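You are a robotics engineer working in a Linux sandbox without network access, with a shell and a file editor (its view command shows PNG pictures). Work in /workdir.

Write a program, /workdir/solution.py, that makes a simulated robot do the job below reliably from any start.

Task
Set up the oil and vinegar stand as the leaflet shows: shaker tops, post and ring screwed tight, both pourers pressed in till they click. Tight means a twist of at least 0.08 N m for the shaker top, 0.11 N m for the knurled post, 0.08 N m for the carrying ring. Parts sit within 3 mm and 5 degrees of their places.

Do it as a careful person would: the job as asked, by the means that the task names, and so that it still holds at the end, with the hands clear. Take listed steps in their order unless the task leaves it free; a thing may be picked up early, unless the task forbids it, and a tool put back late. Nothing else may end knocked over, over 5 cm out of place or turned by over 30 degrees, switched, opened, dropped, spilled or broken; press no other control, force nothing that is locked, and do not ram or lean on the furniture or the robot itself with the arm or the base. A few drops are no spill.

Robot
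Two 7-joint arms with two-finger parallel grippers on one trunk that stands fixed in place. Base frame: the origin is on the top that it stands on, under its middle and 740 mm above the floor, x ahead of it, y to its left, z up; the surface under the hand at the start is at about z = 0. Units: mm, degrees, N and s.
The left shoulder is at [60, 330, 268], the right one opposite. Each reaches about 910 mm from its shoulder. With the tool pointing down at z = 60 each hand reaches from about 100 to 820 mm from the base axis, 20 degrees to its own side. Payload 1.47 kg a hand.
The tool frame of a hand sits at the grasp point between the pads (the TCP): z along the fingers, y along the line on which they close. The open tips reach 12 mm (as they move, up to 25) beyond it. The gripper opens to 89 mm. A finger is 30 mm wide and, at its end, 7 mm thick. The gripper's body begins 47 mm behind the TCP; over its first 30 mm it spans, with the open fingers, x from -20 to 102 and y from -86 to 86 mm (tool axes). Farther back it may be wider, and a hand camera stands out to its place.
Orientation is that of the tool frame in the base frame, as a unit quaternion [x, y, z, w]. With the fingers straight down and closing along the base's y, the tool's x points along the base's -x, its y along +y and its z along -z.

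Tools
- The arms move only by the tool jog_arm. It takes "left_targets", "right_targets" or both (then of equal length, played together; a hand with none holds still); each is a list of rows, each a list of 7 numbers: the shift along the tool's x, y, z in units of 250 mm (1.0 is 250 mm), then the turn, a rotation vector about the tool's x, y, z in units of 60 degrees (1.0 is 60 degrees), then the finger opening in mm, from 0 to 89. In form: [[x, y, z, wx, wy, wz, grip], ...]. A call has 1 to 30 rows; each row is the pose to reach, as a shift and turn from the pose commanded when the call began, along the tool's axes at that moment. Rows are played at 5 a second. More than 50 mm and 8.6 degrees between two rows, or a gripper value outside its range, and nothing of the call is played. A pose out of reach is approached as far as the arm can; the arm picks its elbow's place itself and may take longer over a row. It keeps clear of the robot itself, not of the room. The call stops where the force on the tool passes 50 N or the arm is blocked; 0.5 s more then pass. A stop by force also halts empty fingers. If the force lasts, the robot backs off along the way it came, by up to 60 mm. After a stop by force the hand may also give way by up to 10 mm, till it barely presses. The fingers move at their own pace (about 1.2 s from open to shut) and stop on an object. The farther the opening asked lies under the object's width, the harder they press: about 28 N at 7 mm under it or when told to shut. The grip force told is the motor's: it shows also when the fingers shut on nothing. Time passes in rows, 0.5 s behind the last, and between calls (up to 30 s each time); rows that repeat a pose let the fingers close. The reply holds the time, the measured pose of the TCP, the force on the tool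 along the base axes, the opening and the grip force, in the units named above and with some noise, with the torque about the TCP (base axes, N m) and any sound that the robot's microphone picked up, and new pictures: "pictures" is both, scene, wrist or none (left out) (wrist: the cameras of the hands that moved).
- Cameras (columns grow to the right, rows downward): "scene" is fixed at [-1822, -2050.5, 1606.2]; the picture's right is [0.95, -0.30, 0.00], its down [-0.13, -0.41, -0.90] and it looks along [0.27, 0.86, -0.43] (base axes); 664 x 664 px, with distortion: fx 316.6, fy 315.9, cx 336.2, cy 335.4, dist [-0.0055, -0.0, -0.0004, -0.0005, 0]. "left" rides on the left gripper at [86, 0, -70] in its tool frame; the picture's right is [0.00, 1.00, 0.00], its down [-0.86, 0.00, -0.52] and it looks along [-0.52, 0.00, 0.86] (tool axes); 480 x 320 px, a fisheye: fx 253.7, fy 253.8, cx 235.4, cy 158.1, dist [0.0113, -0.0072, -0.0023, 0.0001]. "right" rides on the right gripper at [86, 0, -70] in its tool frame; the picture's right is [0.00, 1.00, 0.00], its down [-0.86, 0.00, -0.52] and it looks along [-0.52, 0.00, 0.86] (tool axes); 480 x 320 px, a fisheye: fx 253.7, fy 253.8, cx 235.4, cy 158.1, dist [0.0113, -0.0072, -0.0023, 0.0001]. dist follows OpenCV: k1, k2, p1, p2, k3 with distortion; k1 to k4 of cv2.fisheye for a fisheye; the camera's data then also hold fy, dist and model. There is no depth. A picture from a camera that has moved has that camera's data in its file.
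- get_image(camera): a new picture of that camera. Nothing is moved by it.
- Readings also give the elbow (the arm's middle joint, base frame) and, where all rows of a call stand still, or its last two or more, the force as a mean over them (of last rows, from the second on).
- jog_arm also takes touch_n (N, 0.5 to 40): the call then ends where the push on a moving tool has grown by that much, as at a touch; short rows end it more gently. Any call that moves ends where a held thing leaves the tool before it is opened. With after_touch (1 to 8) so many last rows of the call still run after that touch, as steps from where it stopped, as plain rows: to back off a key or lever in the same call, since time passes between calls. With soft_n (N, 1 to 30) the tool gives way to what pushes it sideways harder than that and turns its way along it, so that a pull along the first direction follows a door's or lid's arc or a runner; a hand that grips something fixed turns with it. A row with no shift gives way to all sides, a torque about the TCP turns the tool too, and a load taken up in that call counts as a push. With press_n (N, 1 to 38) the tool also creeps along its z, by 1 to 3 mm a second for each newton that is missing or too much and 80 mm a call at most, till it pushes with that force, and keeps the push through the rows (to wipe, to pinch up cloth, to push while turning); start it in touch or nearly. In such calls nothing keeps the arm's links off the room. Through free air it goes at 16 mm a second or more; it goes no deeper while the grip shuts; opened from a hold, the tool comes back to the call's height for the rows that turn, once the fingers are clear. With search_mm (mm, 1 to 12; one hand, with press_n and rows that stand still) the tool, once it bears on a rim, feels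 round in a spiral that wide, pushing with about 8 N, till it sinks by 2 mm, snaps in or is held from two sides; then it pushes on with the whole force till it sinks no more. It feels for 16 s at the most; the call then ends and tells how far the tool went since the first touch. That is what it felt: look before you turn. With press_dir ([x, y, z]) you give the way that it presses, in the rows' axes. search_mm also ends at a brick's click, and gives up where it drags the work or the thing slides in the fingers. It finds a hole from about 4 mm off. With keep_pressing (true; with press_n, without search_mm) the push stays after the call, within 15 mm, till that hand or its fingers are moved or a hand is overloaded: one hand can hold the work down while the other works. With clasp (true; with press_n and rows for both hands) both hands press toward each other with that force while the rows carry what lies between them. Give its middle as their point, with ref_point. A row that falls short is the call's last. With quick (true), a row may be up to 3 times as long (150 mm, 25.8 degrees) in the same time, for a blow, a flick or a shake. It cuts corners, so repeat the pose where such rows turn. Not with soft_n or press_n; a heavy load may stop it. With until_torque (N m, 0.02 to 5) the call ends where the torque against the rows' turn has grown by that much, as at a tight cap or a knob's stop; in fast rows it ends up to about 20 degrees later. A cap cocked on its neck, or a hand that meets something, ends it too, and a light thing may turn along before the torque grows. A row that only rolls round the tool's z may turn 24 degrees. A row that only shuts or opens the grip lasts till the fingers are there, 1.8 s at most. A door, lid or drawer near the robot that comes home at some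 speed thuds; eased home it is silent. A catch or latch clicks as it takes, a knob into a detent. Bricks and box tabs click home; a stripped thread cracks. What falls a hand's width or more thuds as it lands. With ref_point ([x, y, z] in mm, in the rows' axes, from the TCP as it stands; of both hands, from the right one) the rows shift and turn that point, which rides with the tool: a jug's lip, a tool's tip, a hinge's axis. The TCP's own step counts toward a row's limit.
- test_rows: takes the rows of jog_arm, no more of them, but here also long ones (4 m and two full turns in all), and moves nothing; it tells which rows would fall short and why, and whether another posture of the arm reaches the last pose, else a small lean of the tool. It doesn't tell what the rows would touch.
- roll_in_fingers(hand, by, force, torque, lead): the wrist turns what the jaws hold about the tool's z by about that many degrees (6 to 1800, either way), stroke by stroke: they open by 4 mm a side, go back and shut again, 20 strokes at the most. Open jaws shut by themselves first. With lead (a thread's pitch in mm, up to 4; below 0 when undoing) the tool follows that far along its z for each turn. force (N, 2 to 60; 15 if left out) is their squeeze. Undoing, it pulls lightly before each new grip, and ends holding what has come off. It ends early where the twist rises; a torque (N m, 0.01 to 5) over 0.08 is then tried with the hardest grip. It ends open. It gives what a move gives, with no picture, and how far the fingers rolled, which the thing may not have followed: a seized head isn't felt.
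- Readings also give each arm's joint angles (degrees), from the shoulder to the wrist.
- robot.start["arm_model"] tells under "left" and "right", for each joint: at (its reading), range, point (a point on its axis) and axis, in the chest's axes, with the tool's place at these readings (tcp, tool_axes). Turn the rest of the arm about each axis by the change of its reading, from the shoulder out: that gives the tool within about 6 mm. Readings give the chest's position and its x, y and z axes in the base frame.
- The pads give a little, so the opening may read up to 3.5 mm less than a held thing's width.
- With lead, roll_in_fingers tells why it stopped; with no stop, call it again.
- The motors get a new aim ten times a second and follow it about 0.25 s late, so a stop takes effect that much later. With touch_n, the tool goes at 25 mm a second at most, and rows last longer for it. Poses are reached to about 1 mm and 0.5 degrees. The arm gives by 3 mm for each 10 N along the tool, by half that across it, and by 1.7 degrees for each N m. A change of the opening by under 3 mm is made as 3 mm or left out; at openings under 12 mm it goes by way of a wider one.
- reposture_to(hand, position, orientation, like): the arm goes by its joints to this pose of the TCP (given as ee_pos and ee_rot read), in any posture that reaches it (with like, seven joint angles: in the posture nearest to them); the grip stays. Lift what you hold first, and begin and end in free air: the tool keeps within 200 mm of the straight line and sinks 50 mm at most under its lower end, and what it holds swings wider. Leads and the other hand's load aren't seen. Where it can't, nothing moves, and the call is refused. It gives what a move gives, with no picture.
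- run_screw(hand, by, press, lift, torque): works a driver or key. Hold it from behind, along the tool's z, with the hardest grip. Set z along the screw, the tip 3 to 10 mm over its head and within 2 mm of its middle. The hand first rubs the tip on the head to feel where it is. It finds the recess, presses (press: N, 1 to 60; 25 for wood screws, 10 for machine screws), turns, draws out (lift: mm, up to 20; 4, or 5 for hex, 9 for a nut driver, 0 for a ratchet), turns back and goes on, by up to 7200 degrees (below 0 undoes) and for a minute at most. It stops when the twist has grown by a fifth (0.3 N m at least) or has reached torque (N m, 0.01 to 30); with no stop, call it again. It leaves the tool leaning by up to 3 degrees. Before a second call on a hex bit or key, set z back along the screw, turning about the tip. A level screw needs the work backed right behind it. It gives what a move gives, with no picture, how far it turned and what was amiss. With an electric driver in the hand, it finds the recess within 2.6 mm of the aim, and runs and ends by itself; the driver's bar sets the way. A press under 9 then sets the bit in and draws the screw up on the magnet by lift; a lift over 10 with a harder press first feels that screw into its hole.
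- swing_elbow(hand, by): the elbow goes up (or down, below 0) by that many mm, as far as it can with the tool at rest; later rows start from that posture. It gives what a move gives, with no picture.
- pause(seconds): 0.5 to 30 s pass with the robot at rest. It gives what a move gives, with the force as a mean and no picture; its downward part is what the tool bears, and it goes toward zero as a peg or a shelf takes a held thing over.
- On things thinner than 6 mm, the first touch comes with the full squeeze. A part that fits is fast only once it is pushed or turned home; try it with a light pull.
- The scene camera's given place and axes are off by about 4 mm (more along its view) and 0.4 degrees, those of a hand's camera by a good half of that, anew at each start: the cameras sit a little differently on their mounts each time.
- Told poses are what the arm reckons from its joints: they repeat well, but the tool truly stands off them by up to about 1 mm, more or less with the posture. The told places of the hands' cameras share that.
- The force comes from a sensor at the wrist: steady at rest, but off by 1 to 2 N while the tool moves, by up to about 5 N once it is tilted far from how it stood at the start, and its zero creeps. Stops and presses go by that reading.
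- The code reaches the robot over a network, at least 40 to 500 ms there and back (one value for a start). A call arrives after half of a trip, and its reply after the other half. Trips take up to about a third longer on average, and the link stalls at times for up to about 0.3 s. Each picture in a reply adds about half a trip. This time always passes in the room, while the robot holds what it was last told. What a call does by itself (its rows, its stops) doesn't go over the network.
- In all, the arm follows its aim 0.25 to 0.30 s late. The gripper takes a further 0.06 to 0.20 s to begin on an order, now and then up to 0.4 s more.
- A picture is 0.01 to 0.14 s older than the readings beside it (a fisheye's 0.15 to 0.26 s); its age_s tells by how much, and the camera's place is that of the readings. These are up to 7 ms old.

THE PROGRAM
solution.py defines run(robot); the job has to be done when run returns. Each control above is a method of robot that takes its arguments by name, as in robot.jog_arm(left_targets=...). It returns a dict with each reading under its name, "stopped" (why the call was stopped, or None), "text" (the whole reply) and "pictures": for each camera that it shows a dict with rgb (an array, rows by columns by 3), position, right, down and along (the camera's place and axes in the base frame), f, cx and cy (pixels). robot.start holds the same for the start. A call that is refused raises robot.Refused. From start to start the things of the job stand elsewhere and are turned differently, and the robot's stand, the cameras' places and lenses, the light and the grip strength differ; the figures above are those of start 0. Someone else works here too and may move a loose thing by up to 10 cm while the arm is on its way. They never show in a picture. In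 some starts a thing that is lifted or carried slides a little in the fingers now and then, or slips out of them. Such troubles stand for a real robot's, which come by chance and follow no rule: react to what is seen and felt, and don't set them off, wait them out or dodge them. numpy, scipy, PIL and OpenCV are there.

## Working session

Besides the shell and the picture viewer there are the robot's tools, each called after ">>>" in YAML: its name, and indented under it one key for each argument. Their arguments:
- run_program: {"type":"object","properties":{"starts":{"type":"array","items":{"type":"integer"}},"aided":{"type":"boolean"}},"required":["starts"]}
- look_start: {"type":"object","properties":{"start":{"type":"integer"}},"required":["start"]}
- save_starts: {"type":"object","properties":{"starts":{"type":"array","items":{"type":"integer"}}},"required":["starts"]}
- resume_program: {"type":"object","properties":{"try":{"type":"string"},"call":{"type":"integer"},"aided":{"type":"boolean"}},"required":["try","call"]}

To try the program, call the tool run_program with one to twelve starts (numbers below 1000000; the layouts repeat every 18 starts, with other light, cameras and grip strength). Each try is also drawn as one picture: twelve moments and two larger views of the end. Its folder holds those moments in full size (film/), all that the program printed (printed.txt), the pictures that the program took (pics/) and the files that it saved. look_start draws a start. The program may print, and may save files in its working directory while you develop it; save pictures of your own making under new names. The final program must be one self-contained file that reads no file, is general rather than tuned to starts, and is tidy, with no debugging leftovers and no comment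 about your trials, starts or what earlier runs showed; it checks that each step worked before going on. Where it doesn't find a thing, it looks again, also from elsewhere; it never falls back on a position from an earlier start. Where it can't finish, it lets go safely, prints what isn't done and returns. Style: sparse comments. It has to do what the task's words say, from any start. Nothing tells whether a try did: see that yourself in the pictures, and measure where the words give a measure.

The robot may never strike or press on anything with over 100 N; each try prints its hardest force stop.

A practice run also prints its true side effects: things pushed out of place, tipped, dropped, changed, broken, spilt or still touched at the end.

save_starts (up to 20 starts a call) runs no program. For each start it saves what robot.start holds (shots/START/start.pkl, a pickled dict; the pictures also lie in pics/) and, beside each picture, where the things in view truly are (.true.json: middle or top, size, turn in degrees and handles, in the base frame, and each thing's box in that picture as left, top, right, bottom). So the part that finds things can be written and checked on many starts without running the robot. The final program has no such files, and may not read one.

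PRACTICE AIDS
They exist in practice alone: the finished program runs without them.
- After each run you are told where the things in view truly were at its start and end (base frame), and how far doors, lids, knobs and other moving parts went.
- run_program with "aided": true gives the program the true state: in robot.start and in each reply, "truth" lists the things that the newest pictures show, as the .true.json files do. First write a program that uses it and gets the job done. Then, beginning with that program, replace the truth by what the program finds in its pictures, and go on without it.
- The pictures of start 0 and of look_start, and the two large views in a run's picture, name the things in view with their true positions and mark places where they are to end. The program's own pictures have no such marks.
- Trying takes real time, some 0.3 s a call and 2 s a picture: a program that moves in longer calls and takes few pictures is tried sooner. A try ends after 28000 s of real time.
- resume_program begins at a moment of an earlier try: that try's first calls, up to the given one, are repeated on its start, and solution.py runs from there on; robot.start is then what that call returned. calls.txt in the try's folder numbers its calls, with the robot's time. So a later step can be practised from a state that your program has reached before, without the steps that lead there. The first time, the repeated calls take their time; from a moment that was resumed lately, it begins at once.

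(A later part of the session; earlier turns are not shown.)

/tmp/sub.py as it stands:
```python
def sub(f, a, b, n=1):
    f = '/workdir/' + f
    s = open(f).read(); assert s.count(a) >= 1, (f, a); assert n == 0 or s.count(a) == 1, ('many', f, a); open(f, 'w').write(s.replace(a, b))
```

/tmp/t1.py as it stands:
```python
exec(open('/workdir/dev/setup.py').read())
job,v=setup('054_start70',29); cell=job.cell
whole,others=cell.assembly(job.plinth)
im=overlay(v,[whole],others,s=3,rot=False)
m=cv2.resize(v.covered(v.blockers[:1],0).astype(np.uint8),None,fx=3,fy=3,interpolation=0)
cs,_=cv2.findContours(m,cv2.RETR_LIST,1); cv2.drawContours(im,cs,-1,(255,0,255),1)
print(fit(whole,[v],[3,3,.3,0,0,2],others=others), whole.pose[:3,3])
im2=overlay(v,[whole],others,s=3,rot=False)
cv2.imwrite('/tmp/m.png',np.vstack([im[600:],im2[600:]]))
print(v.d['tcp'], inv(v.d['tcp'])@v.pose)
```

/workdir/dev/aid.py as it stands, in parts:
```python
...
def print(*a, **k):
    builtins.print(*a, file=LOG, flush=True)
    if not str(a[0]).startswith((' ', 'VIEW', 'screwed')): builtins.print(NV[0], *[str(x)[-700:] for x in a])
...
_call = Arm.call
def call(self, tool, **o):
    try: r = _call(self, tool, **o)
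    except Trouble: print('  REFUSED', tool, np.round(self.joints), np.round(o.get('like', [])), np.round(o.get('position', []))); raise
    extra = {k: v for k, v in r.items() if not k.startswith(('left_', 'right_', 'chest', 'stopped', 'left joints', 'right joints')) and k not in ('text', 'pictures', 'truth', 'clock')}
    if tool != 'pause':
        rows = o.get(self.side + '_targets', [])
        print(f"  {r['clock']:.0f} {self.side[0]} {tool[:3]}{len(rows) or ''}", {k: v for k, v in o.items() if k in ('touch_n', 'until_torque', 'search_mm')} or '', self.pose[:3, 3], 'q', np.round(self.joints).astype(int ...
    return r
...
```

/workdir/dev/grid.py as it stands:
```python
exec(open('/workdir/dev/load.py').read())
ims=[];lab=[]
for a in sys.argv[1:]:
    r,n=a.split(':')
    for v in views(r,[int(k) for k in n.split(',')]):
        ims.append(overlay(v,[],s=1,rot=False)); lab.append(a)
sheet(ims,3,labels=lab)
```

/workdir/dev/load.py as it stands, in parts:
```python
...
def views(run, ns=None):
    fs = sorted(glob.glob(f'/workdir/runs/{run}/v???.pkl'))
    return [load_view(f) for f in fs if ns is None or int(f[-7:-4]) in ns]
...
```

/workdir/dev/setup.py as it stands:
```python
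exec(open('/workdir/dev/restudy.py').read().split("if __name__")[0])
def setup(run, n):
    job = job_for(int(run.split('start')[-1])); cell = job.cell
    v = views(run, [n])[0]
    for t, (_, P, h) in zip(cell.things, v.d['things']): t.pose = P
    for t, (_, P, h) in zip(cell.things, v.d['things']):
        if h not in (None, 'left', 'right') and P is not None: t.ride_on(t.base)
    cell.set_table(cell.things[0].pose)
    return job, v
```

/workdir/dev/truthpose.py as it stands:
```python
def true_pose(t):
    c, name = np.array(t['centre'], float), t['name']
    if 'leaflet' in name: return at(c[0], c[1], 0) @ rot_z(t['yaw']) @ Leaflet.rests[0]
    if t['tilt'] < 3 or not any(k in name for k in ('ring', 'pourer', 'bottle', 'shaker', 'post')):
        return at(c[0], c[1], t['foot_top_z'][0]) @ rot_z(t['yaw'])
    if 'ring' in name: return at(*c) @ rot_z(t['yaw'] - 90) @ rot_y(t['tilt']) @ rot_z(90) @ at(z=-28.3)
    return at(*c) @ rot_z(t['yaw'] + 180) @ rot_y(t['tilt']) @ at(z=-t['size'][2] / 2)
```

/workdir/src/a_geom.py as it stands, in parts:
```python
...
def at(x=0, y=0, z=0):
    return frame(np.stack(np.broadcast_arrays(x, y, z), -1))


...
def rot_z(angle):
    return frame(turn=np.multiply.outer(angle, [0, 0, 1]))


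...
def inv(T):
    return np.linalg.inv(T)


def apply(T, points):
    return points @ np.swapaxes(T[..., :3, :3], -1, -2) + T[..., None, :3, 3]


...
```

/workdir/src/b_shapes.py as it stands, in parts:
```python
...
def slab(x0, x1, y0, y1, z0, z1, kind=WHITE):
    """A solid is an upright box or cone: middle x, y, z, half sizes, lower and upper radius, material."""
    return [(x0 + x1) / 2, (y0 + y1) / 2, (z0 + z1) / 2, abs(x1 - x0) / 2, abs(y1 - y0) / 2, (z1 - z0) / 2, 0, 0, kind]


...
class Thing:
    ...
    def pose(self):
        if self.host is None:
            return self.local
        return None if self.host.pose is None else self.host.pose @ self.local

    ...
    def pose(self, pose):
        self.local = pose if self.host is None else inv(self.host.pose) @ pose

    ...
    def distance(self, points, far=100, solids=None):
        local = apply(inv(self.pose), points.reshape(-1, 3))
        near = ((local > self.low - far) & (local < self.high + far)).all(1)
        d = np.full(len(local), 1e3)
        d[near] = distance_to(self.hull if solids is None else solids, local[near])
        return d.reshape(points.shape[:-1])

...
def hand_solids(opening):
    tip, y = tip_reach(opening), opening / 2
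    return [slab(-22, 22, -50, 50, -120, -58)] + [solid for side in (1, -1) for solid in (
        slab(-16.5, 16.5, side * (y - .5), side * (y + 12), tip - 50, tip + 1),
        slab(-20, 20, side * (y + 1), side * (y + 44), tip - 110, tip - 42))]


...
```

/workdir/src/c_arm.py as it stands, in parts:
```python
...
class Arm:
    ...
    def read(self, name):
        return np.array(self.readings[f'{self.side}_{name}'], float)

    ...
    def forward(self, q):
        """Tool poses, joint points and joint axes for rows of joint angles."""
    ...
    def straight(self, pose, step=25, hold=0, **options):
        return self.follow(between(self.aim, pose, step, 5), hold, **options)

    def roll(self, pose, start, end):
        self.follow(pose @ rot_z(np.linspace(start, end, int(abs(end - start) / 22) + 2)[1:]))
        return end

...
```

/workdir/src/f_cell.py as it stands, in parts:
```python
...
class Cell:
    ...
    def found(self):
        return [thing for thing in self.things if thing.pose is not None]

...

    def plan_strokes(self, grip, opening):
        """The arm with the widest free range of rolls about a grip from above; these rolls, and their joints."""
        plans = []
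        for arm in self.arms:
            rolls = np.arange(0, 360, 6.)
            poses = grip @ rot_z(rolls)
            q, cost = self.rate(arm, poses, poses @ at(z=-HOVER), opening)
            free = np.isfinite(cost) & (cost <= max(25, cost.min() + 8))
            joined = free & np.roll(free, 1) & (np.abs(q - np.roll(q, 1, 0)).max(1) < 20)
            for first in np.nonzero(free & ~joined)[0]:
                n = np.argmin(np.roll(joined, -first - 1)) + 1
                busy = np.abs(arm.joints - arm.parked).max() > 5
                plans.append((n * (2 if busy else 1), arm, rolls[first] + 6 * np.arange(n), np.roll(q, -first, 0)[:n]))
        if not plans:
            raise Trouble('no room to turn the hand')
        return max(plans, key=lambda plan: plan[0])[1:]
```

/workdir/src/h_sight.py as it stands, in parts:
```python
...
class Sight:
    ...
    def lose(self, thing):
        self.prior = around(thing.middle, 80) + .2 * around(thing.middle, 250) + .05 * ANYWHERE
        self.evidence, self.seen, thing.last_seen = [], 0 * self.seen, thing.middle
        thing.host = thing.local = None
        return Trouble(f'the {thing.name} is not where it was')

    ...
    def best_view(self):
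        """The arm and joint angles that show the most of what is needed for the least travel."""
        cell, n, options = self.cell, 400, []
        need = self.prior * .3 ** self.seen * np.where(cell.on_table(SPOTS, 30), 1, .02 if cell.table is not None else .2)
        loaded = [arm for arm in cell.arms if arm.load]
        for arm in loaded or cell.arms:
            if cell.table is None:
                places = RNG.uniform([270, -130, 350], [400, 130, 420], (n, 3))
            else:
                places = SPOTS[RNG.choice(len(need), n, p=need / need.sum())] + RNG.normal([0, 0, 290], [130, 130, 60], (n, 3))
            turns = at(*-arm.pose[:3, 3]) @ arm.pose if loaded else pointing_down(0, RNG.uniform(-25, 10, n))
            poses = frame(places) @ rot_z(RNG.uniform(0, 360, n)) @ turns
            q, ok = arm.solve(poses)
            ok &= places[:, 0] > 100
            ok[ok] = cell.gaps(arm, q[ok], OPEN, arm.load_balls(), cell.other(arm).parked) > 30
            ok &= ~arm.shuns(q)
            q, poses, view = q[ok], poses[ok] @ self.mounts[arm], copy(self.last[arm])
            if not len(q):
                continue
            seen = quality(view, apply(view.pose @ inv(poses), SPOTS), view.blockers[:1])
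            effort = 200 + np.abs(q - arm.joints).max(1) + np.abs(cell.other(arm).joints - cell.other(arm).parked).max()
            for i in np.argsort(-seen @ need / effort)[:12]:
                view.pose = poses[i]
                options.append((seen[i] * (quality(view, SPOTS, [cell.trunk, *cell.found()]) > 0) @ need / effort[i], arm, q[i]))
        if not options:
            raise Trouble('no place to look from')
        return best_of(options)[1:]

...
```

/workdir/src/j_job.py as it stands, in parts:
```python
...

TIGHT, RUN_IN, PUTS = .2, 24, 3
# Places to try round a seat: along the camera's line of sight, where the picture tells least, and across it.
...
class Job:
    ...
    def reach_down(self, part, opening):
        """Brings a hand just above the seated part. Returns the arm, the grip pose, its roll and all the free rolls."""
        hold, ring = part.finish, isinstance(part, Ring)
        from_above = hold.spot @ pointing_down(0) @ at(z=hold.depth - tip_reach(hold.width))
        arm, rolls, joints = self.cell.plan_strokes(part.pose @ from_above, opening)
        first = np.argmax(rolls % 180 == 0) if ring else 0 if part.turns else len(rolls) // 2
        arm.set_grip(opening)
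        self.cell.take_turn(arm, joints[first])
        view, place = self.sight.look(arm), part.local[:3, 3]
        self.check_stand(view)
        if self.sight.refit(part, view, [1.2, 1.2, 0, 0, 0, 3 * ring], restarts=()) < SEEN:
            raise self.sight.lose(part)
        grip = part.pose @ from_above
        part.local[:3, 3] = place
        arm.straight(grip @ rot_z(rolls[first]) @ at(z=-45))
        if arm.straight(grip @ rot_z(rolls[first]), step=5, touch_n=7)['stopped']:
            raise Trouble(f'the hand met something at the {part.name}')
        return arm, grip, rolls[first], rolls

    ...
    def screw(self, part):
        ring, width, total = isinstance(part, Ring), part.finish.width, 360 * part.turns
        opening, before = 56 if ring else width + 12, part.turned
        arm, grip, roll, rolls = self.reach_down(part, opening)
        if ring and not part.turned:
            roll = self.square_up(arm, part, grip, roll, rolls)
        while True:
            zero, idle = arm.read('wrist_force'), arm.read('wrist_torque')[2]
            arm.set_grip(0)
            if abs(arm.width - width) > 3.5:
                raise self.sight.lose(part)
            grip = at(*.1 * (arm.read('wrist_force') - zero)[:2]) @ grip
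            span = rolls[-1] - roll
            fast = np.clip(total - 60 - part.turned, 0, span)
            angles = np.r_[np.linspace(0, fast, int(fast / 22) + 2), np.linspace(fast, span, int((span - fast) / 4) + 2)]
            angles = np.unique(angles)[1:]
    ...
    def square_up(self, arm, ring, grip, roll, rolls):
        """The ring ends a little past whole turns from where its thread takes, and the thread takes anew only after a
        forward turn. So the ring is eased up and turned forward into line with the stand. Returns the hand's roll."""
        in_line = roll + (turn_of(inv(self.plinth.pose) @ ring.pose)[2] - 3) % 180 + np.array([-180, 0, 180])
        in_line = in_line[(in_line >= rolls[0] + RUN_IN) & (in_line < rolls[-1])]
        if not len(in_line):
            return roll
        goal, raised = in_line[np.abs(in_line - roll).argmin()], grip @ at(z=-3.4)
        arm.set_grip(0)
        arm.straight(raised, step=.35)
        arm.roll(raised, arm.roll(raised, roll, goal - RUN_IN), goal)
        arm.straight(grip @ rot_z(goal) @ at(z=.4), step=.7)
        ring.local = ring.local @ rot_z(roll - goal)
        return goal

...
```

View /tmp/m.png

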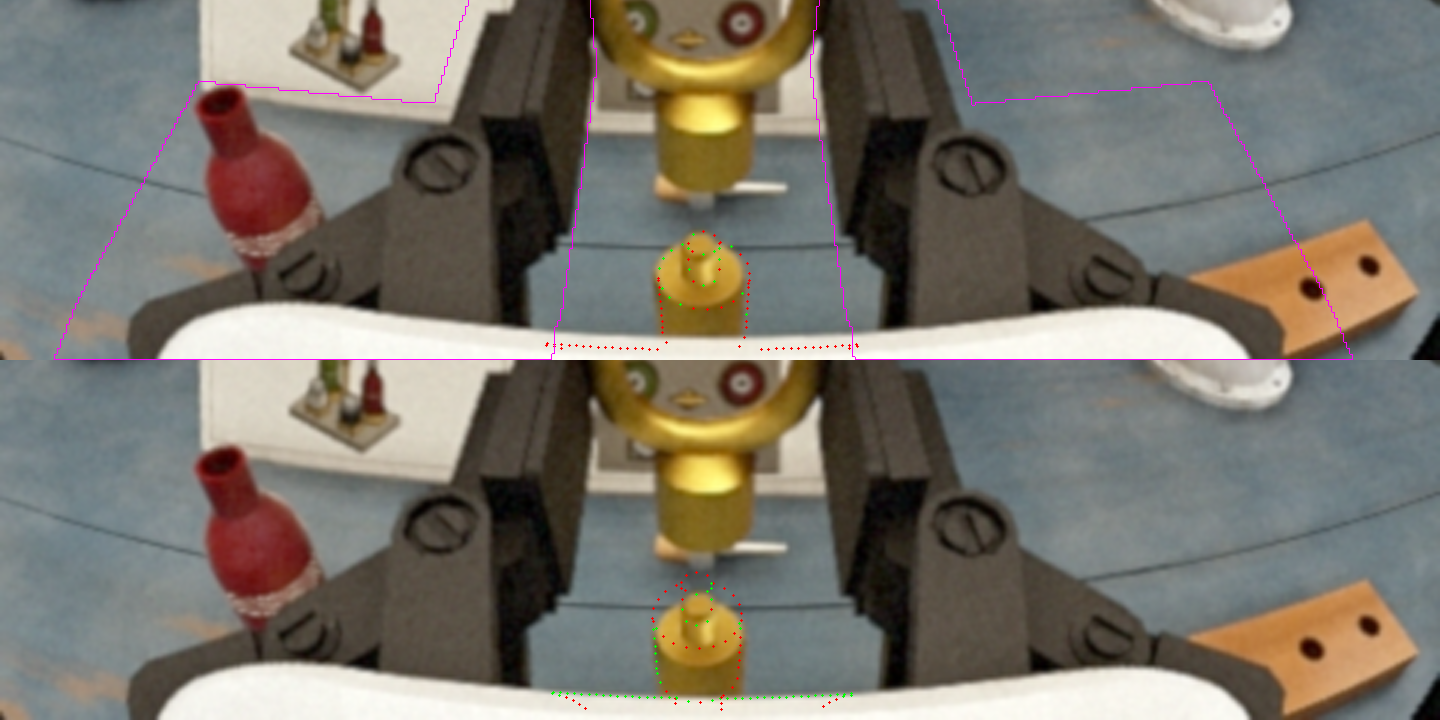

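```bash
cd /workdir && export OMP_NUM_THREADS=1; python - <<'E'
exec(open('/tmp/sub.py').read())
sub('src/b_shapes.py', "slab(-22, 22, -50, 50, -120, -58)", "slab(-22, 22, -50, 50, -120, -42)")
sub('src/j_job.py', "arm.straight(raised, step=.35)", "arm.straight(raised @ rot_z(roll), step=.35)")
sub('src/j_job.py', """        while True:
            zero, idle""", """        for _ in range(30):
            zero, idle""")
sub('src/j_job.py', """        while True:
            part = next""", """        while cell.readings['clock'] < PATIENCE:
            part = next""")
sub('src/j_job.py', "TIGHT, RUN_IN, PUTS = .2, 24, 3", "TIGHT, RUN_IN, PUTS, PATIENCE = .2, 24, 3, 3600")
sub('src/j_job.py', "self.cell.plan_strokes(part.pose @ from_above, opening)", "self.cell.plan_strokes(part.pose @ from_above, opening, 180 if ring else 48)")
sub('src/h_sight.py', "@ arm.pose if loaded else pointing_down", "@ arm.pose if upright else pointing_down")
sub('src/h_sight.py', "            turns = at(*-arm.pose[:3, 3])", "            upright = loaded and arm.load.spills\n            turns = at(*-arm.pose[:3, 3])")
sub('src/f_cell.py', "def plan_strokes(self, grip, opening):", "def plan_strokes(self, grip, opening, least):")
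sub('src/f_cell.py', "(cost <= max(25, cost.min() + 8))", "(cost <= max(25, cost.min() + 8) + self.doubt)")
sub('src/f_cell.py', """                plans.append((n * (2 if busy else 1), arm, rolls[first] + 6 * np.arange(n), np.roll(q, -first, 0)[:n]))
""", """                if 6 * n > least:
                    plans.append((n * (2 if busy else 1), arm, rolls[first] + 6 * np.arange(n), np.roll(q, -first, 0)[:n]))
""")
sub('dev/aid.py', "def call(self, tool, **o):\n", "NC = [0]\ndef call(self, tool, **o):\n    NC[0] += 1\n    if NC[0] > 900: raise RuntimeError('call cap')\n")
E
grep -n "while " src/*.py; python /tmp/t1.py | head -1
cat > dev/lost.py <<'E'

_cs = Job.check_stand
def check_stand(self, view):
    for arm in self.cell.arms:
        if arm.load and not hasattr(type(arm.load), 'forced'):
            type(arm.load).forced = True; raise self.sight.lose(self.plinth)
    return _cs(self, view)
Job.check_stand = check_stand
E
dev/build.sh aid lost
```

```text
src/b_shapes.py:85:    It may ride on a host. Its pose is None while it is not found. It counts as found in one of its rests
src/f_cell.py:98:                while path[-1] != 1:
src/h_sight.py:210:            # A part is not looked for while a larger one of its material is missing, whose foot might pass for it.
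src/j_job.py:338:        while cell.readings['clock'] < PATIENCE:
0.4083333333333334 [450.38 -10.87  -0.16]
1822 solution.py
```

View /tmp/m.png

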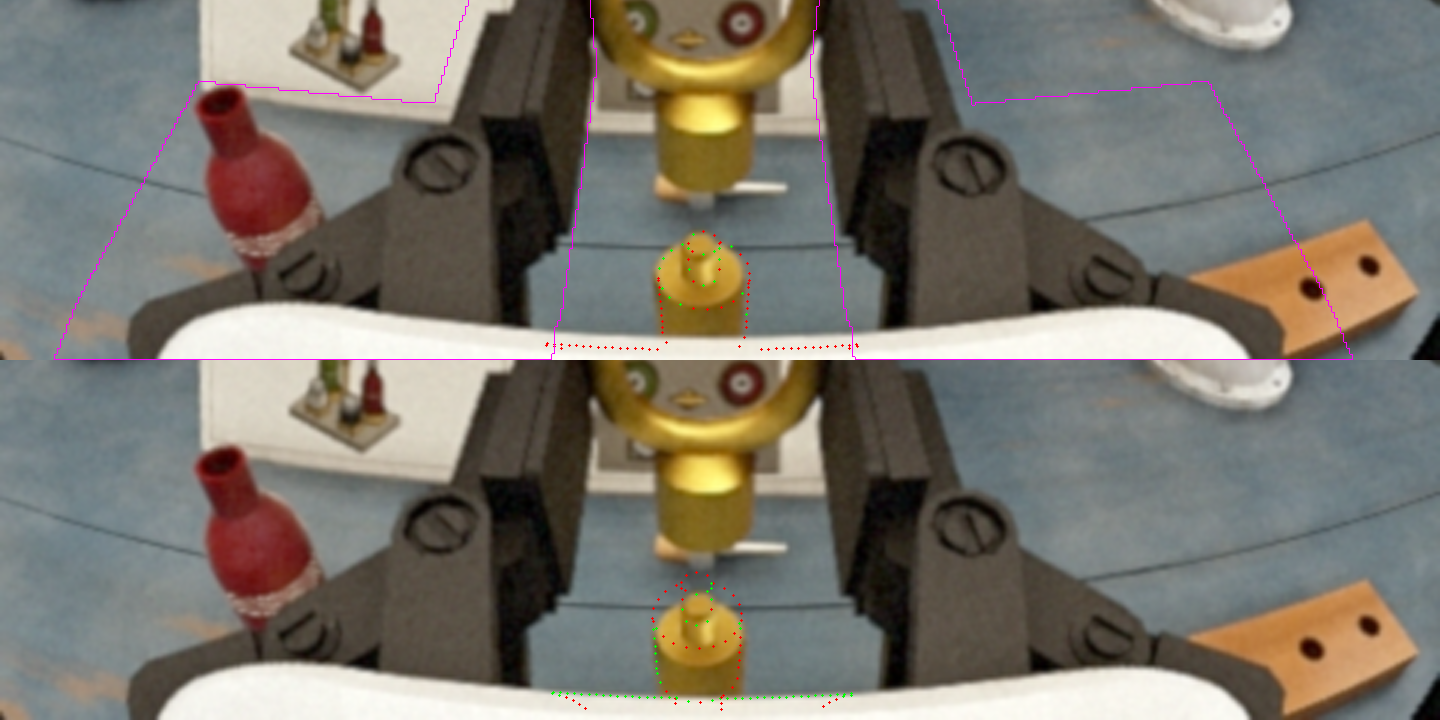

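```bash
cd /workdir && export OMP_NUM_THREADS=1; sed -i "s/^whole,others=/v.blockers[0]=Thing('hand',hand_solids(v.d['width']),v.d['tcp'])\nwhole,others=/" /tmp/t1.py; python /tmp/t1.py | head -1
```

```text
0.6875000000000001 [449.75  -5.28  -0.2 ]
```

>>> run_program:
  starts: [70,74]
  aided: true

```text
start 70: the program ran to its end; ended at 798 s after 474 calls; force stops 0; side effects: none; picture: runs/055_start70/film.png
truly, at the start (base frame, mm): salt shaker middle [804.0, -127.0, 29.0], turned 159.0 degrees; pepper shaker middle [750.0, -2.0, 29.0], turned -121.0 degrees; oil bottle middle [574.0, 184.0, 58.0], turned 34.0 degrees; vinegar bottle middle [631.0, -97.0, 58.0], turned -83.0 degrees; shaker top middle [506.0, 138.0, 9.0], turned 175.0 degrees; shaker top middle [285.0, -181.0, 9.0], turned -39.0 degrees; knurled post middle [269.0, -56.0, 75.0], turned -179.0 degrees; carrying ring middle [529.0, -140.0, 7.0], turned 77.0 degrees; pourer middle [252.0, 78.0, 11.0], turned -40.0 degrees; pourer middle [443.0, -174.0, 11.0], turned -1.0 degrees; marble plinth middle [450.0, -5.0, 20.0], turned -180.0 degrees; leaflet middle [559.0, -319.0, 133.0], turned 179.0 degrees; fittings block middle [209.0, -57.0, 10.0], turned -179.0 degrees
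truly, at the end (base frame, mm): salt shaker middle [495.0, 30.0, 49.0], turned 90.0 degrees; pepper shaker middle [405.0, 31.0, 49.0], turned -1.0 degrees; oil bottle middle [508.0, -35.0, 78.0], turned -169.0 degrees; vinegar bottle middle [393.0, -35.0, 78.0], turned -2.0 degrees; shaker top middle [495.0, 30.0, 77.0], turned 51.0 degrees; shaker top middle [405.0, 31.0, 77.0], turned 153.0 degrees; knurled post middle [450.0, -17.0, 90.0], turned -11.0 degrees; carrying ring middle [450.0, -17.0, 179.0], turned 2.0 degrees; pourer middle [393.0, -35.0, 151.0], turned 105.0 degrees; pourer middle [508.0, -35.0, 151.0], turned 45.0 degrees; leaflet middle [559.0, -319.0, 133.0], turned 179.0 degrees
7 lose plinth in check_stand [451.6  -7.   20.1] truth [450.0, -5.0, 20.0] -180.0 0 err [ 1.6 -2.   0.1]
7 the plinth is not where it was
16 lose plinth in check_stand [448.9  -6.4  19.9] truth [450.0, -5.0, 20.0] 180.0 0 err [-1.1 -1.4 -0.1]
16 the plinth is not where it was
30 lose plinth in check_stand [449.4  -5.4  19.8] truth [450.0, -5.0, 20.0] 180.0 0 err [-0.6 -0.4 -0.2]
30 the plinth is not where it was
42 lose plinth in check_stand [449.   -5.5  19.9] truth [450.0, -5.0, 20.0] -180.0 0 err [-1.  -0.5 -0.1]
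42 the plinth is not where it was
50 lose plinth in check_stand [450.2  -4.7  20. ] truth [450.0, -5.0, 20.0] -180.0 0 err [ 0.2  0.3 -0. ]
50 the plinth is not where it was
61 lose plinth in check_stand [449.5  -6.4  19.7] truth [450.0, -5.0, 20.0] -180.0 0 err [-0.5 -1.4 -0.3]
61 the plinth is not where it was
73 The stand is set up.
73 cpu 63.399135326999996

start 74: the program ran to its end; ended at 1043 s after 663 calls; force stops 0; side effects: none; picture: runs/055_start74/film.png
truly, at the start (base frame, mm): salt shaker middle [464.0, -150.0, 29.0], turned -47.0 degrees; pepper shaker middle [757.0, 68.0, 29.0], turned -20.0 degrees; oil bottle middle [603.0, 94.0, 58.0], turned 79.0 degrees; vinegar bottle middle [772.0, -163.0, 58.0], turned 92.0 degrees; shaker top middle [320.0, 112.0, 9.0], turned 26.0 degrees; knurled post middle [267.0, -93.0, 75.0], turned -172.0 degrees; carrying ring middle [488.0, 142.0, 7.0], turned 97.0 degrees; pourer middle [287.0, -6.0, 11.0], turned 161.0 degrees; pourer middle [232.0, 11.0, 11.0], turned 95.0 degrees; leaflet middle [516.0, -363.0, 133.0], turned -178.0 degrees; marble plinth middle [450.0, -5.0, 20.0], turned -180.0 degrees; fittings block middle [208.0, -101.0, 10.0], turned -172.0 degrees
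truly, at the end (base frame, mm): salt shaker middle [492.0, 25.0, 49.0], turned -4.0 degrees; pepper shaker middle [402.0, 31.0, 49.0], turned -94.0 degrees; oil bottle middle [500.0, -42.0, 78.0], turned 108.0 degrees; vinegar bottle middle [385.0, -34.0, 78.0], turned 86.0 degrees; shaker top middle [402.0, 31.0, 77.0], turned -178.0 degrees; shaker top middle [492.0, 25.0, 77.0], turned 25.0 degrees; knurled post middle [444.0, -20.0, 90.0], turned 105.0 degrees; carrying ring middle [444.0, -20.0, 179.0], turned 179.0 degrees; pourer middle [385.0, -34.0, 151.0], turned 133.0 degrees; pourer middle [500.0, -42.0, 151.0], turned 156.0 degrees; leaflet middle [516.0, -363.0, 133.0], turned -178.0 degrees
10 lose plinth in check_stand [450.4  -3.8  20.1] truth [450.0, -5.0, 20.0] -180.0 0 err [0.4 1.2 0.1]
10 the plinth is not where it was
18 lose shaker top in look [ 95.9 142.5   8.3] truth [146.0, 132.0, 9.0] -94.0 0 err [-50.1  10.5  -0.7]
22 lose plinth in check_stand [449.8  -3.6  19.5] truth [450.0, -5.0, 20.0] -180.0 0 err [-0.2  1.4 -0.5]
22 the plinth is not where it was
35 lose plinth in check_stand [450.8  -4.5  19.6] truth [450.0, -5.0, 20.0] -180.0 0 err [ 0.8  0.5 -0.4]
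35 the plinth is not where it was
44 dabs knurled post 4
44 the knurled post does not go in
45 dabs knurled post 5
45 the knurled post does not go in
46 lose knurled post in set_down [389.6 206.   74.8] truth [391.0, 206.0, 100.0] 136.0 1 err [ -1.4  -0.  -25.2]
48 refound knurled post 2 0.79 [388.  201.6  74.8] 0.0 truth [392.0, 206.0, 70.0] 136.0 0 err [-4.  -4.4  4.8]
50 dabs knurled post 5
55 lose plinth in check_stand [443.6  -7.7  19.8] truth [445.0, -9.0, 20.0] 177.0 0 err [-1.4  1.3 -0.2]
55 the plinth is not where it was
66 lose plinth in check_stand [444.9  -8.1  19.9] truth [445.0, -8.0, 20.0] 176.0 0 err [-0.1 -0.1 -0.1]
66 the plinth is not where it was
79 lose plinth in check_stand [445.7  -8.2  19.7] truth [445.0, -8.0, 20.0] 176.0 0 err [ 0.7 -0.2 -0.3]
79 the plinth is not where it was
82 dabs pourer 2
84 lose pourer in reach_down [501.7 -42.2 151.7] truth [597.0, 25.0, 11.0] 5.0 90 err [-95.3 -67.2 140.7]
84 the pourer is not where it was
86 refound pourer 2 0.8 [597.7  23.8  11. ] 90.0 truth [597.0, 25.0, 11.0] 5.0 90 err [ 0.7 -1.2  0. ]
97 The stand is set up.
97 cpu 87.35564538999999
```

```bash
cd /workdir && f=runs/055_start74/log.txt; n=$(grep -n "^VIEW 35 " $f | cut -d: -f1); sed -n "$((n)),$((n+2))p" $f | cut -c1-200;  n=$(grep -n "^VIEW 43 " $f | cut -d: -f1); m=$(grep -n "^VIEW 52 " $f | cut -d: -f1); sed -n "$n,${m}p" $f | grep -v " rep \|jog[12] " | sed 's/q \[[^]]*\]//; s/row .*//' | cut -c1-180; python dev/grid.py 055_start74:35,44,50,82,83,84
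```

```text
VIEW 35 bring_over left cpu 28
    fit knurled post 0.73 moved [ 0.1 -0.5  0.3] [-0.2 -0.1  0. ] truth [450.0, -18.0, 126.0] -141.0 0 err [0.7 0.5 0.2]
lose plinth in check_stand [450.8  -4.5  19.6] truth [450.0, -5.0, 20.0] -180.0 0 err [ 0.8  0.5 -0.4]
VIEW 43 search left cpu 35
  found plinth 8 0.83 [449.1  -3.9  20.1] 0.0 truth [450.0, -5.0, 20.0] -180.0 0 err [-0.9  1.1  0.1]
VIEW 44 bring_over left cpu 37
    fit knurled post 0.78 moved [ 2.5  2.1 -3.4] [ 1.  -1.4  0. ] truth [450.0, -16.0, 122.0] 110.0 2 err [-0.7  0.4  1.1]
    fit plinth 0.83 moved [ 0.5  0.2 -0.2] [ 0.   0.  -0.1] truth [450.0, -5.0, 20.0] -180.0 0 err [-0.4  1.2 22.3]
  377 l jog14 {'touch_n': 5} [450.4 -15.7 162.8]  w 19.7 F [ 0.2 -0.2 -2.9] Tz 0.01 
  dab knurled post h 5.1 fit 1.6
  383 l jog14 {'touch_n': 5} [449.8 -15.9 162.9]  w 19.7 F [ 0.6 -0.3 -2.9] Tz 0.01 
  dab knurled post h 5.2 fit 1.7
  387 l jog14 {'touch_n': 5} [451.3 -14.7 171.1]  w 19.7 F [-0.4 -0.2 -2.3] Tz 0.01 
  dab knurled post h 13.4 fit 9.9
  392 l jog14 {'touch_n': 5} [450.4 -15.4 171. ]  w 19.7 F [-0.1 -0.2 -2.4] Tz 0.01 
  dab knurled post h 13.3 fit 9.8
dabs knurled post 4
the knurled post does not go in
VIEW 45 bring_over left cpu 38
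    fit knurled post 0.76 moved [ 1.8  1.8 -3.3] [ 0.8 -1.   0. ] truth [451.0, -16.0, 121.0] 110.0 2 err [-0.8  1.   1.7]
    fit plinth 0.8 moved [-2.3 -0.6 -0.4] [ 0.   0.  -0.9] truth [448.0, -5.0, 20.0] 179.0 0 err [-0.7  0.6 22.1]
  404 l jog14 {'touch_n': 5} [447.9 -16.4 163. ]  w 19.7 F [ 1.2 -1.6 -2. ] Tz 0.02 
  dab knurled post h 5.4 fit 2.1
  409 l jog14 {'touch_n': 5} [447.1 -16.5 163. ]  w 19.7 F [ 0.6 -0.1 -2.6] Tz 0.01 
  dab knurled post h 5.4 fit 2.1
  414 l jog14 {'touch_n': 5} [447.2 -16.6 162.9]  w 19.7 F [-3.1 -0.5 -1.8] Tz 0.00 
  dab knurled post h 5.3 fit 2.0
  419 l jog14 {'touch_n': 5} [450.1 -17.2 171.4]  w 19.7 F [-0.3 -0.2 -2.2] Tz 0.01 
  dab knurled post h 13.8 fit 10.5
  424 l jog14 {'touch_n': 5} [449.7 -15.2 171. ]  w 19.7 F [-0.3  0.  -2.1] Tz 0.02 
  dab knurled post h 13.4 fit 10.1
dabs knurled post 5
the knurled post does not go in
VIEW 46 bring_over left cpu 39
    fit knurled post 0.81 moved [ 0.7  1.9 -6. ] [ 1.1 -0.6  0. ] truth [391.0, 206.0, 100.0] 136.0 1 err [-1.5 -0.2  1.1]
  439 l jog21 {'touch_n': 5} [390.6 206.4 141.8]  w 19.7 F [-0.4  0.  -2.2] Tz 0.01 
  dab knurled post h 2.8 fit -3.2
  442 l jog3  [390.7 207.9 201.2]  w 29.9 F [-0.1 -0.2 -0.5] Tz 0.00  
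lose knurled post in set_down [389.6 206.   74.8] truth [391.0, 206.0, 100.0] 136.0 1 err [ -1.4  -0.  -25.2]
    cal 0.65 [ 2.8 -2.6  0.4]
VIEW 47 search left cpu 39
    cal 0.65 [ 2.8 -2.6  0.4]
VIEW 48 search left cpu 40
refound knurled post 2 0.79 [388.  201.6  74.8] 0.0 truth [392.0, 206.0, 70.0] 136.0 0 err [-4.  -4.4  4.8]
VIEW 49 pick right cpu 41
    fit knurled post 0.76 moved [4.  6.6 0. ] [ 0.  0. -0.] truth [392.0, 206.0, 70.0] 136.0 0 err [-0.   2.3  4.8]
  466 r jog9 {'touch_n': 7} [392.3 208.  139.3]  w 44.7 F [-0.5 -0.1 -0.5] Tz 0.00  
  469 r jog7  [391.6 208.4 164.1]  w 19.7 F [-0.1  0.  -2.2] Tz 0.00  
VIEW 50 bring_over right cpu 42
    fit knurled post 0.71 moved [-0.2  0.2 -2.3] [ 0.   0.2 -0. ] truth [445.0, -17.0, 121.0] 83.0 0 err [2.3 1.1 2.4]
    fit plinth 0.83 moved [ 0.  -0.8 -0.4] [ 0.   0.  -0.5] truth [446.0, -6.0, 20.0] 178.0 0 err [ 1.3  0.8 22.1]
  478 r jog14 {'touch_n': 5} [447.6 -17.  162.9]  w 19.7 F [ 0.4  0.3 -2.8] Tz -0.01 
  dab knurled post h 5.3 fit 3.0
  484 r jog14 {'touch_n': 5} [446.7 -18.5 163. ]  w 19.7 F [-2.  -2.1 -1.7] Tz -0.02 
  dab knurled post h 5.4 fit 3.1
  490 r jog14 {'touch_n': 5} [446.5 -18.7 163. ]  w 19.7 F [-0.3 -0.4 -2.7] Tz -0.02 
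  dab knurled post h 5.5 fit 3.1
  495 r jog14 {'touch_n': 5} [446.3 -14.6 171.1]  w 19.7 F [-0.4 -0.1 -2.4] Tz 0.00 
  dab knurled post h 13.6 fit 11.2
  500 r jog14 {'touch_n': 5} [445.9 -19.5 162.8]  w 19.7 F [-1.8 -2.6 -1.4] Tz 0.00 
  dab knurled post h 5.3 fit 2.9
dabs knurled post 5
  502 r jog5  [446.  -19.5 162.7]  w 19.7 F [-6.9 -7.1  6.7] Tz 0.01  
  505 r jog3  [446.4 -18.1 219. ]  w 29.9 F [-0.6  0.  -0.4] Tz 0.00  
VIEW 51 check_seated right cpu 42
    fit plinth 0.84 moved [-2.  -2.9 -0.3] [ 0.   0.  -1.3] truth [445.0, -9.0, 20.0] 177.0 0 err [ 0.3  0.9 61.4]
    fit knurled post 0.85 moved [0.  0.1 0.1] [ 0.4 -0.4 -0. ] truth [444.0, -20.0, 94.0] 84.0 0 err [ 0.2 -0.4 -0.5]
VIEW 52 reach_down right cpu 43
```

```bash
cd /workdir && f=runs/055_start74/log.txt; n=$(grep -n "^VIEW 79 " $f | cut -d: -f1); sed -n "$((n)),$((n+1))p" $f | cut -c1-200;  n=$(grep -n "^VIEW 82 " $f | cut -d: -f1); m=$(grep -n "^VIEW 84 " $f | cut -d: -f1); sed -n "$n,$((m+2))p" $f | sed 's/q \[[^]]*\]//; s/row .*/STOP/' | cut -c1-180
```

```text
VIEW 79 bring_over left cpu 69
    fit pourer 0.8 moved [-1.4 -1.2 -0. ] [-1.6  1.2 -0. ] truth [500.0, -45.0, 193.0] 44.0 1 err [ 1.2  2.2 -1.5]
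VIEW 82 bring_over left cpu 73
    fit pourer 0.63 moved [-1.9 -4.9  2.2] [-2.8  0.9 -0. ] truth [500.0, -39.0, 192.0] 61.0 12 err [-1.4 -3.9  2.5]
    fit pourer 0.66 moved [-0.5 -0.7  1.9] [-2.2  0.8 -0. ] truth [500.0, -39.0, 192.0] 61.0 12 err [-2.6 -7.6 -0.7]
    fit pourer 0.58 moved [-1.4 -3.7  0.1] [-7.6  2.2  0. ] truth [500.0, -39.0, 192.0] 61.0 12 err [ -2.7  -7.8 -10.8]
    fit pourer 0.64 moved [-2.1 -5.4 -0.1] [-10.2   3.5  -0. ] truth [500.0, -39.0, 192.0] 61.0 12 err [-0.2 -0.4 -3.3]
    fit pourer 0.64 moved [-2.8 -7.7  5.1] [-9.4  3.3 -0. ] truth [500.0, -39.0, 192.0] 61.0 12 err [-1.  -3.2 -6. ]
    fit pourer 0.62 moved [ -4.3 -11.9   1.2] [-10.9   3.7  -0. ] truth [500.0, -39.0, 192.0] 61.0 12 err [ 0.2  1.  -2. ]
    fit pourer 0.46 moved [ 1.2  4.3 -0.7] [-1.7  0.9 -0. ] truth [500.0, -39.0, 192.0] 61.0 12 err [  4.2  12.3 -11.4]
    fit plinth 0.23 moved [-3.3 -3.6  0. ] [ 0.   0.  -4.1] truth [445.0, -8.0, 20.0] 176.0 0 err [-4.2 -1.6 64. ]
    fit plinth 0.58 moved [17.7 -2.5  0.1] [ 0.   0.  -0.3] truth [445.0, -8.0, 20.0] 176.0 0 err [16.8 -0.5 64.1]
    fit oil bottle 0.63 moved [ 0.  -0.1  0. ] [0. 0. 0.] truth [509.0, -42.0, 81.0] 108.0 9 err [ 9.  -0.3 -2.9]
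  870 l jog3  [526.5 -18.  178.8]  w 21.5 F [ 1.5 -8.3  0.5] Tz -0.60  
  871 l jog2 {'touch_n': 7} [526.2 -17.9 170.8]  w 21.5 F [ 1.5 -8.3  0.5] Tz -0.59  
  873 l jog19 {'touch_n': 5} [526.  -18.3 161.5]  w 21.5 F [ 1.3 -8.3  1. ] Tz -0.64 STOP
  dab pourer h 8.4 fit 10.3
  874 l jog2  [526.  -18.1 179. ]  w 21.5 F [ 1.6 -8.1  0. ] Tz -0.61  
  875 l jog1  [526.6 -17.4 178.1]  w 21.5 F [ 1.8 -8.3  0.1] Tz -0.63  
  876 l jog2 {'touch_n': 7} [526.3 -17.4 170.9]  w 21.5 F [ 1.8 -8.3  0.4] Tz -0.64  
  880 l jog19 {'touch_n': 5} [526.7 -16.8 152.6]  w 21.5 F [ 1.2 -8.2  0.8] Tz -0.63 STOP
  dab pourer h -0.4 fit 1.5
dabs pourer 2
  881 l jog1  [526.7 -16.8 152.6]  w 31.6 F [ 1.7 -8.4  0.5] Tz -0.65  {'heard': 'thud'}
  883 l jog3  [545.4  40.1 147.4]  w 31.6 F [ 1.7 -8.3  0.4] Tz -0.63  
VIEW 83 check_seated left cpu 74
    fit plinth 0.29 moved [ 5.  -0.3  0. ] [ 0.   0.  -2.5] truth [445.0, -8.0, 20.0] 176.0 0 err [21.8 -0.8 71.5]
    fit plinth 0.82 moved [-16.9   0.8  -0.2] [ 0.  0. -0.] truth [445.0, -8.0, 20.0] 176.0 0 err [-0.1  0.3 71.3]
    fit pourer 0.44 moved [-0.4  0.3 -1.2] [-0.4 -0.5 -0. ] truth [597.0, 25.0, 11.0] 5.0 90 err [-96.6 -66.  139.7]
  887 l jog1  [545.4  39.9 147.4]  w 12.5 F [ 1.5 -8.2  0.5] Tz -0.60  
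  889 l rep  [563.   53.1 202.8]  w 12.5 F [ 1.2 -3.6  0.3] Tz -0.26  
  891 l rep  [549.2 -24.6 243.9]  w 12.5 F [-0.3 -0.4  0.5] Tz 0.00  
  892 l rep  [500.7 -41.4 238.5]  w 12.5 F [-0.1 -0.2  0.2] Tz -0.01  
VIEW 84 reach_down left cpu 75
    fit plinth 0.87 moved [ 0.7 -0.7 -0.3] [ 0.   0.  -0.1] truth [445.0, -8.0, 20.0] 176.0 0 err [ 0.6 -0.4 71.2]
    fit pourer 0.35 moved [-0.3  2.2  0. ] [ 0.  0. -0.] truth [597.0, 25.0, 11.0] 5.0 90 err [-95.6 -65.  140.7]
```

View /tmp/m.png

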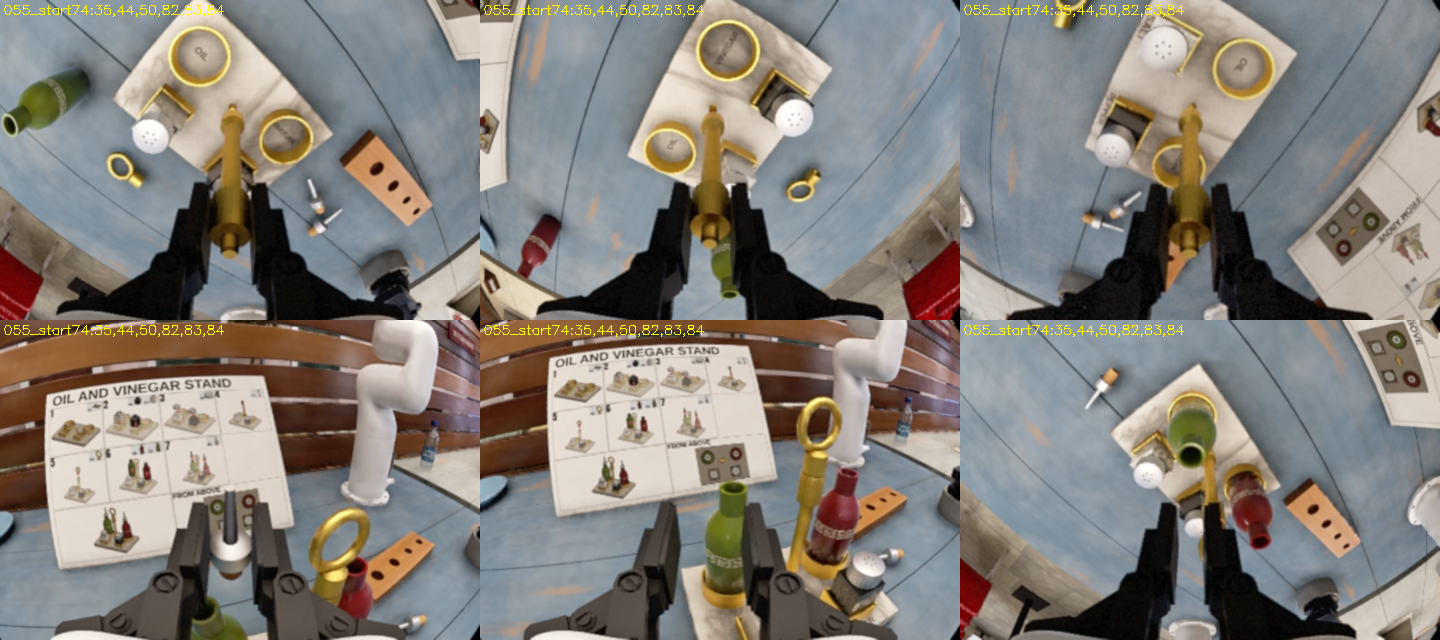

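```bash
cd /workdir && export OMP_NUM_THREADS=1; f=runs/055_start74/log.txt; n=$(grep -n "^VIEW 79 " $f | cut -d: -f1); m=$(grep -n "^VIEW 82 " $f | cut -d: -f1); sed -n "$((n-4)),$((m))p" $f | cut -c1-180; cat dev/restudy.py | head -30
```

```text
  839 l rep  [227.9  13.  147. ] q [ 62 -23   4 158 -18  34  -6] w 21.5 F [-1.1 -0.8  0.1] Tz 0.07  
  842 l rep  [431.1 -20.  309.4] q [ 28   8  -4 103  45  82 -79] w 21.5 F [ 1.4 -2.9 -0.2] Tz -0.30  
  844 l rep  [513.8 -23.7 281.6] q [  11   43    0   85   82  112 -128] w 21.5 F [ 2.1 -8.3  0.2] Tz -0.95  
  846 l rep  [514.2 -24.6 191.5] q [  11   54    1   82   79  111 -136] w 21.5 F [ 2.2 -8.4  0.1] Tz -0.96  
VIEW 79 bring_over left cpu 69
    fit pourer 0.8 moved [-1.4 -1.2 -0. ] [-1.6  1.2 -0. ] truth [500.0, -45.0, 193.0] 44.0 1 err [ 1.2  2.2 -1.5]
lose plinth in check_stand [445.7  -8.2  19.7] truth [445.0, -8.0, 20.0] 176.0 0 err [ 0.7 -0.2 -0.3]
the plinth is not where it was
  852 l rep  [424.9  17.2 183.7] q [  20   25    2  100   40   90 -144] w 21.5 F [ 2.1 -3.   0.2] Tz -0.44  
  854 l rep  [437.6 101.9 244.7] q [  27   -3    3  117    2   70 -153] w 21.5 F [ 0.   0.1 -0.3] Tz 0.00  
VIEW 80 search left cpu 69
  857 l rep  [326.8 -61.7 272.6] q [  40   -2   16  112    0   69 -160] w 21.5 F [-0.1  0.3 -0.3] Tz 0.01  
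VIEW 81 search left cpu 70
  found plinth 2 0.73 [444.2  -6.   20.1] 0.0 truth [445.0, -8.0, 20.0] 176.0 0 err [-0.8  2.   0.1]
  863 l rep  [392.2 -43.  287.7] q [  28    8    6  102   31   80 -156] w 21.5 F [ 1.4 -1.7 -0.2] Tz -0.18  
  865 l rep  [510.5  -0.2 364.7] q [   7   17    7   93   62   90 -151] w 21.5 F [ 1.8 -5.1  0. ] Tz -0.52  
  866 l rep  [506.9 -18.8 192.3] q [   9   41    2  104   88  100 -144] w 21.5 F [ 1.7 -8.4  0.3] Tz -0.63  
VIEW 82 bring_over left cpu 73
exec(open('/workdir/dev/load.py').read()); exec(open('/workdir/dev/truthpose.py').read())
if os.environ.get('PATCH'): exec(open(os.environ['PATCH']).read())
def job_for(s):
    st = pickle.load(open(f'/workdir/shots/{s % 18}/start.pkl', 'rb'))
    return Job(type('R', (), dict(start=st, Refused=Exception)))
def err(th, vs):
    ts = [t for v in vs for t in v.truth if th.name in t['name']]
    if not ts: return -1
    return min(length((th.pose - true_pose(t))[:3, 3]) if th.name == 'leaflet' else length((t['centre'] - th.middle)[:2]) for t in ts)
if __name__ == '__main__':
  for run in sys.argv[1:]:
    for folder in sorted(glob.glob(f'/workdir/runs/{run}*')):
        s = int(folder.split('start')[-1]); job = job_for(s); cell, sight = job.cell, job.sight; t0 = time.time()
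        vs = []; line = {}
        for f in sorted(glob.glob(folder + '/v???.pkl'))[:14]:
            v = load_view(f)
            if v.d['why'] in ('pick', 'bring_over'): break
            vs.append(v); v.evidence = Evidence(v, cell.found()); sight.study(v)
            for th in cell.found(): line.setdefault(th, len(vs))
            if len(cell.found()) == len(cell.things): break
        out = [f"{th.name.split()[-1] if th.name != 'shaker top' else 'top'}@{line[th]}:{err(th, vs):.0f}" + '!!!' * int(err(th, vs) > 9) if th in line else th.name + ' MISSING' for th in cell.things]
        print(os.path.basename(folder), len(vs), f'{time.time() - t0:.0f}s', ' '.join(out), flush=True)
```

```bash
cd /workdir && export OMP_NUM_THREADS=1; cat > /tmp/t2.py <<'E'
exec(open('/workdir/dev/setup.py').read())
job,v=setup('055_start74',82); cell=job.cell; arm=cell.arms[0]
part=[t for t,(n,P,h) in zip(cell.things,v.d['things']) if h=='left'][0]
local=inv(v.d['tcp'])@part.pose
a,b=np.array([7,17,7,93,62,90,-151.]),np.array([9,41,2,104,88,100,-144.])
q=np.linspace(a,b,11); T=arm.forward(q)[0]
print(np.c_[T[:,:3,3],(T@local)[:,:3,3]])
balls=part.balls(); lb=np.c_[apply(local,balls[:,:3]),balls[:,3]]
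c,r=arm.balls(q,21.5,lb)
for t in cell.found():
    if t is not part: 
        d=(t.distance(c)-r)
        if d.min()<60: print(t.name,t.middle,d.min(1), d.argmin(1))
for n in 79,80,81,82,83: print([(t['name'],t['centre'],t['tilt']) for t in views('055_start74',[n])[0].truth if 'pourer' in t['name'] or 'oil' in t['name']])
E
python /tmp/t2.py; grep -n " 8[56][0-9]\.. s" runs/055_start74/calls.txt | tail -9; tail -3 runs/055_start74/printed.txt
```

```text
[[510.28  -0.76 362.52 527.7  -13.91 331.63]
 [510.02  -4.23 344.74 524.78 -18.08 312.79]
 [509.67  -7.31 327.38 521.75 -21.87 294.63]
 [509.29  -9.98 310.35 518.7  -25.27 277.06]
 [508.92 -12.22 293.57 515.68 -28.26 259.99]
 [508.59 -14.   276.95 512.76 -30.8  243.32]
 [508.3  -15.31 260.4  509.97 -32.89 226.95]
 [508.05 -16.12 243.84 507.33 -34.48 210.78]
 [507.82 -16.41 227.19 504.84 -35.56 194.71]
 [507.58 -16.15 210.37 502.48 -36.1  178.65]
 [507.29 -15.31 193.32 500.23 -36.07 162.5 ]]
oil bottle [500.46 -39.43  78.  ] [932.   932.   932.   932.   932.   932.    90.52  74.55  58.61  42.63  26.5 ] [ 8  8  8  8  8  8 45 45 45 45 45]
salt shaker [491.39  27.4   48.95] [932.   932.   932.   932.   932.   932.   932.   932.   932.    78.88  59.03] [ 8  8  8  8  8  8  8  8  8 39 39]
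knurled post [443.49 -17.92  89.76] [932.   932.   932.   932.   932.   103.48  89.68  76.89  64.65  52.46  42.08] [ 8  8  8  8  8 45 45 45 15 15 15]
carrying ring [443.49 -17.92 177.99] [932.   932.   100.47  85.09  70.38  56.6   43.18  30.78  21.54  18.55  17.62] [ 8  8 12 45 45 12 15 15 15 15 15]
shaker top [491.39  27.4   76.35] [932.   932.   932.   932.   932.   932.   932.   932.    93.14  72.34  52.51] [ 8  8  8  8  8  8  8  8 39 39 39]
[('oil bottle', [501.0, -42.0, 78.0], 0), ('pourer', [287.0, -6.0, 11.0], 90), ('pourer', [500.0, -45.0, 193.0], 1)]
[('oil bottle', [509.0, -42.0, 81.0], 9), ('pourer', [287.0, -6.0, 11.0], 90), ('pourer', [438.0, 101.0, 224.0], 79)]
[('oil bottle', [509.0, -42.0, 81.0], 9), ('pourer', [287.0, -6.0, 11.0], 90), ('pourer', [328.0, -64.0, 252.0], 85)]
[('oil bottle', [509.0, -42.0, 81.0], 9), ('pourer', [287.0, -6.0, 11.0], 90), ('pourer', [500.0, -39.0, 192.0], 12)]
[('oil bottle', [500.0, -42.0, 78.0], 0), ('pourer', [287.0, -6.0, 11.0], 90), ('pourer', [597.0, 25.0, 11.0], 90)]
540:540 857.0 s reposture_to
541:541 858.1 s pause
542:542 858.3 s get_image
543:543 863.3 s reposture_to
544:544 864.8 s reposture_to
545:545 866.1 s reposture_to
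546:546 867.3 s pause
547:547 867.4 s get_image
548:548 869.5 s jog_arm
86 refound pourer 2 0.8 [597.7  23.8  11. ] 90.0 truth [597.0, 25.0, 11.0] 5.0 90 err [ 0.7 -1.2  0. ]
97 The stand is set up.
97 cpu 87.35564538999999
```

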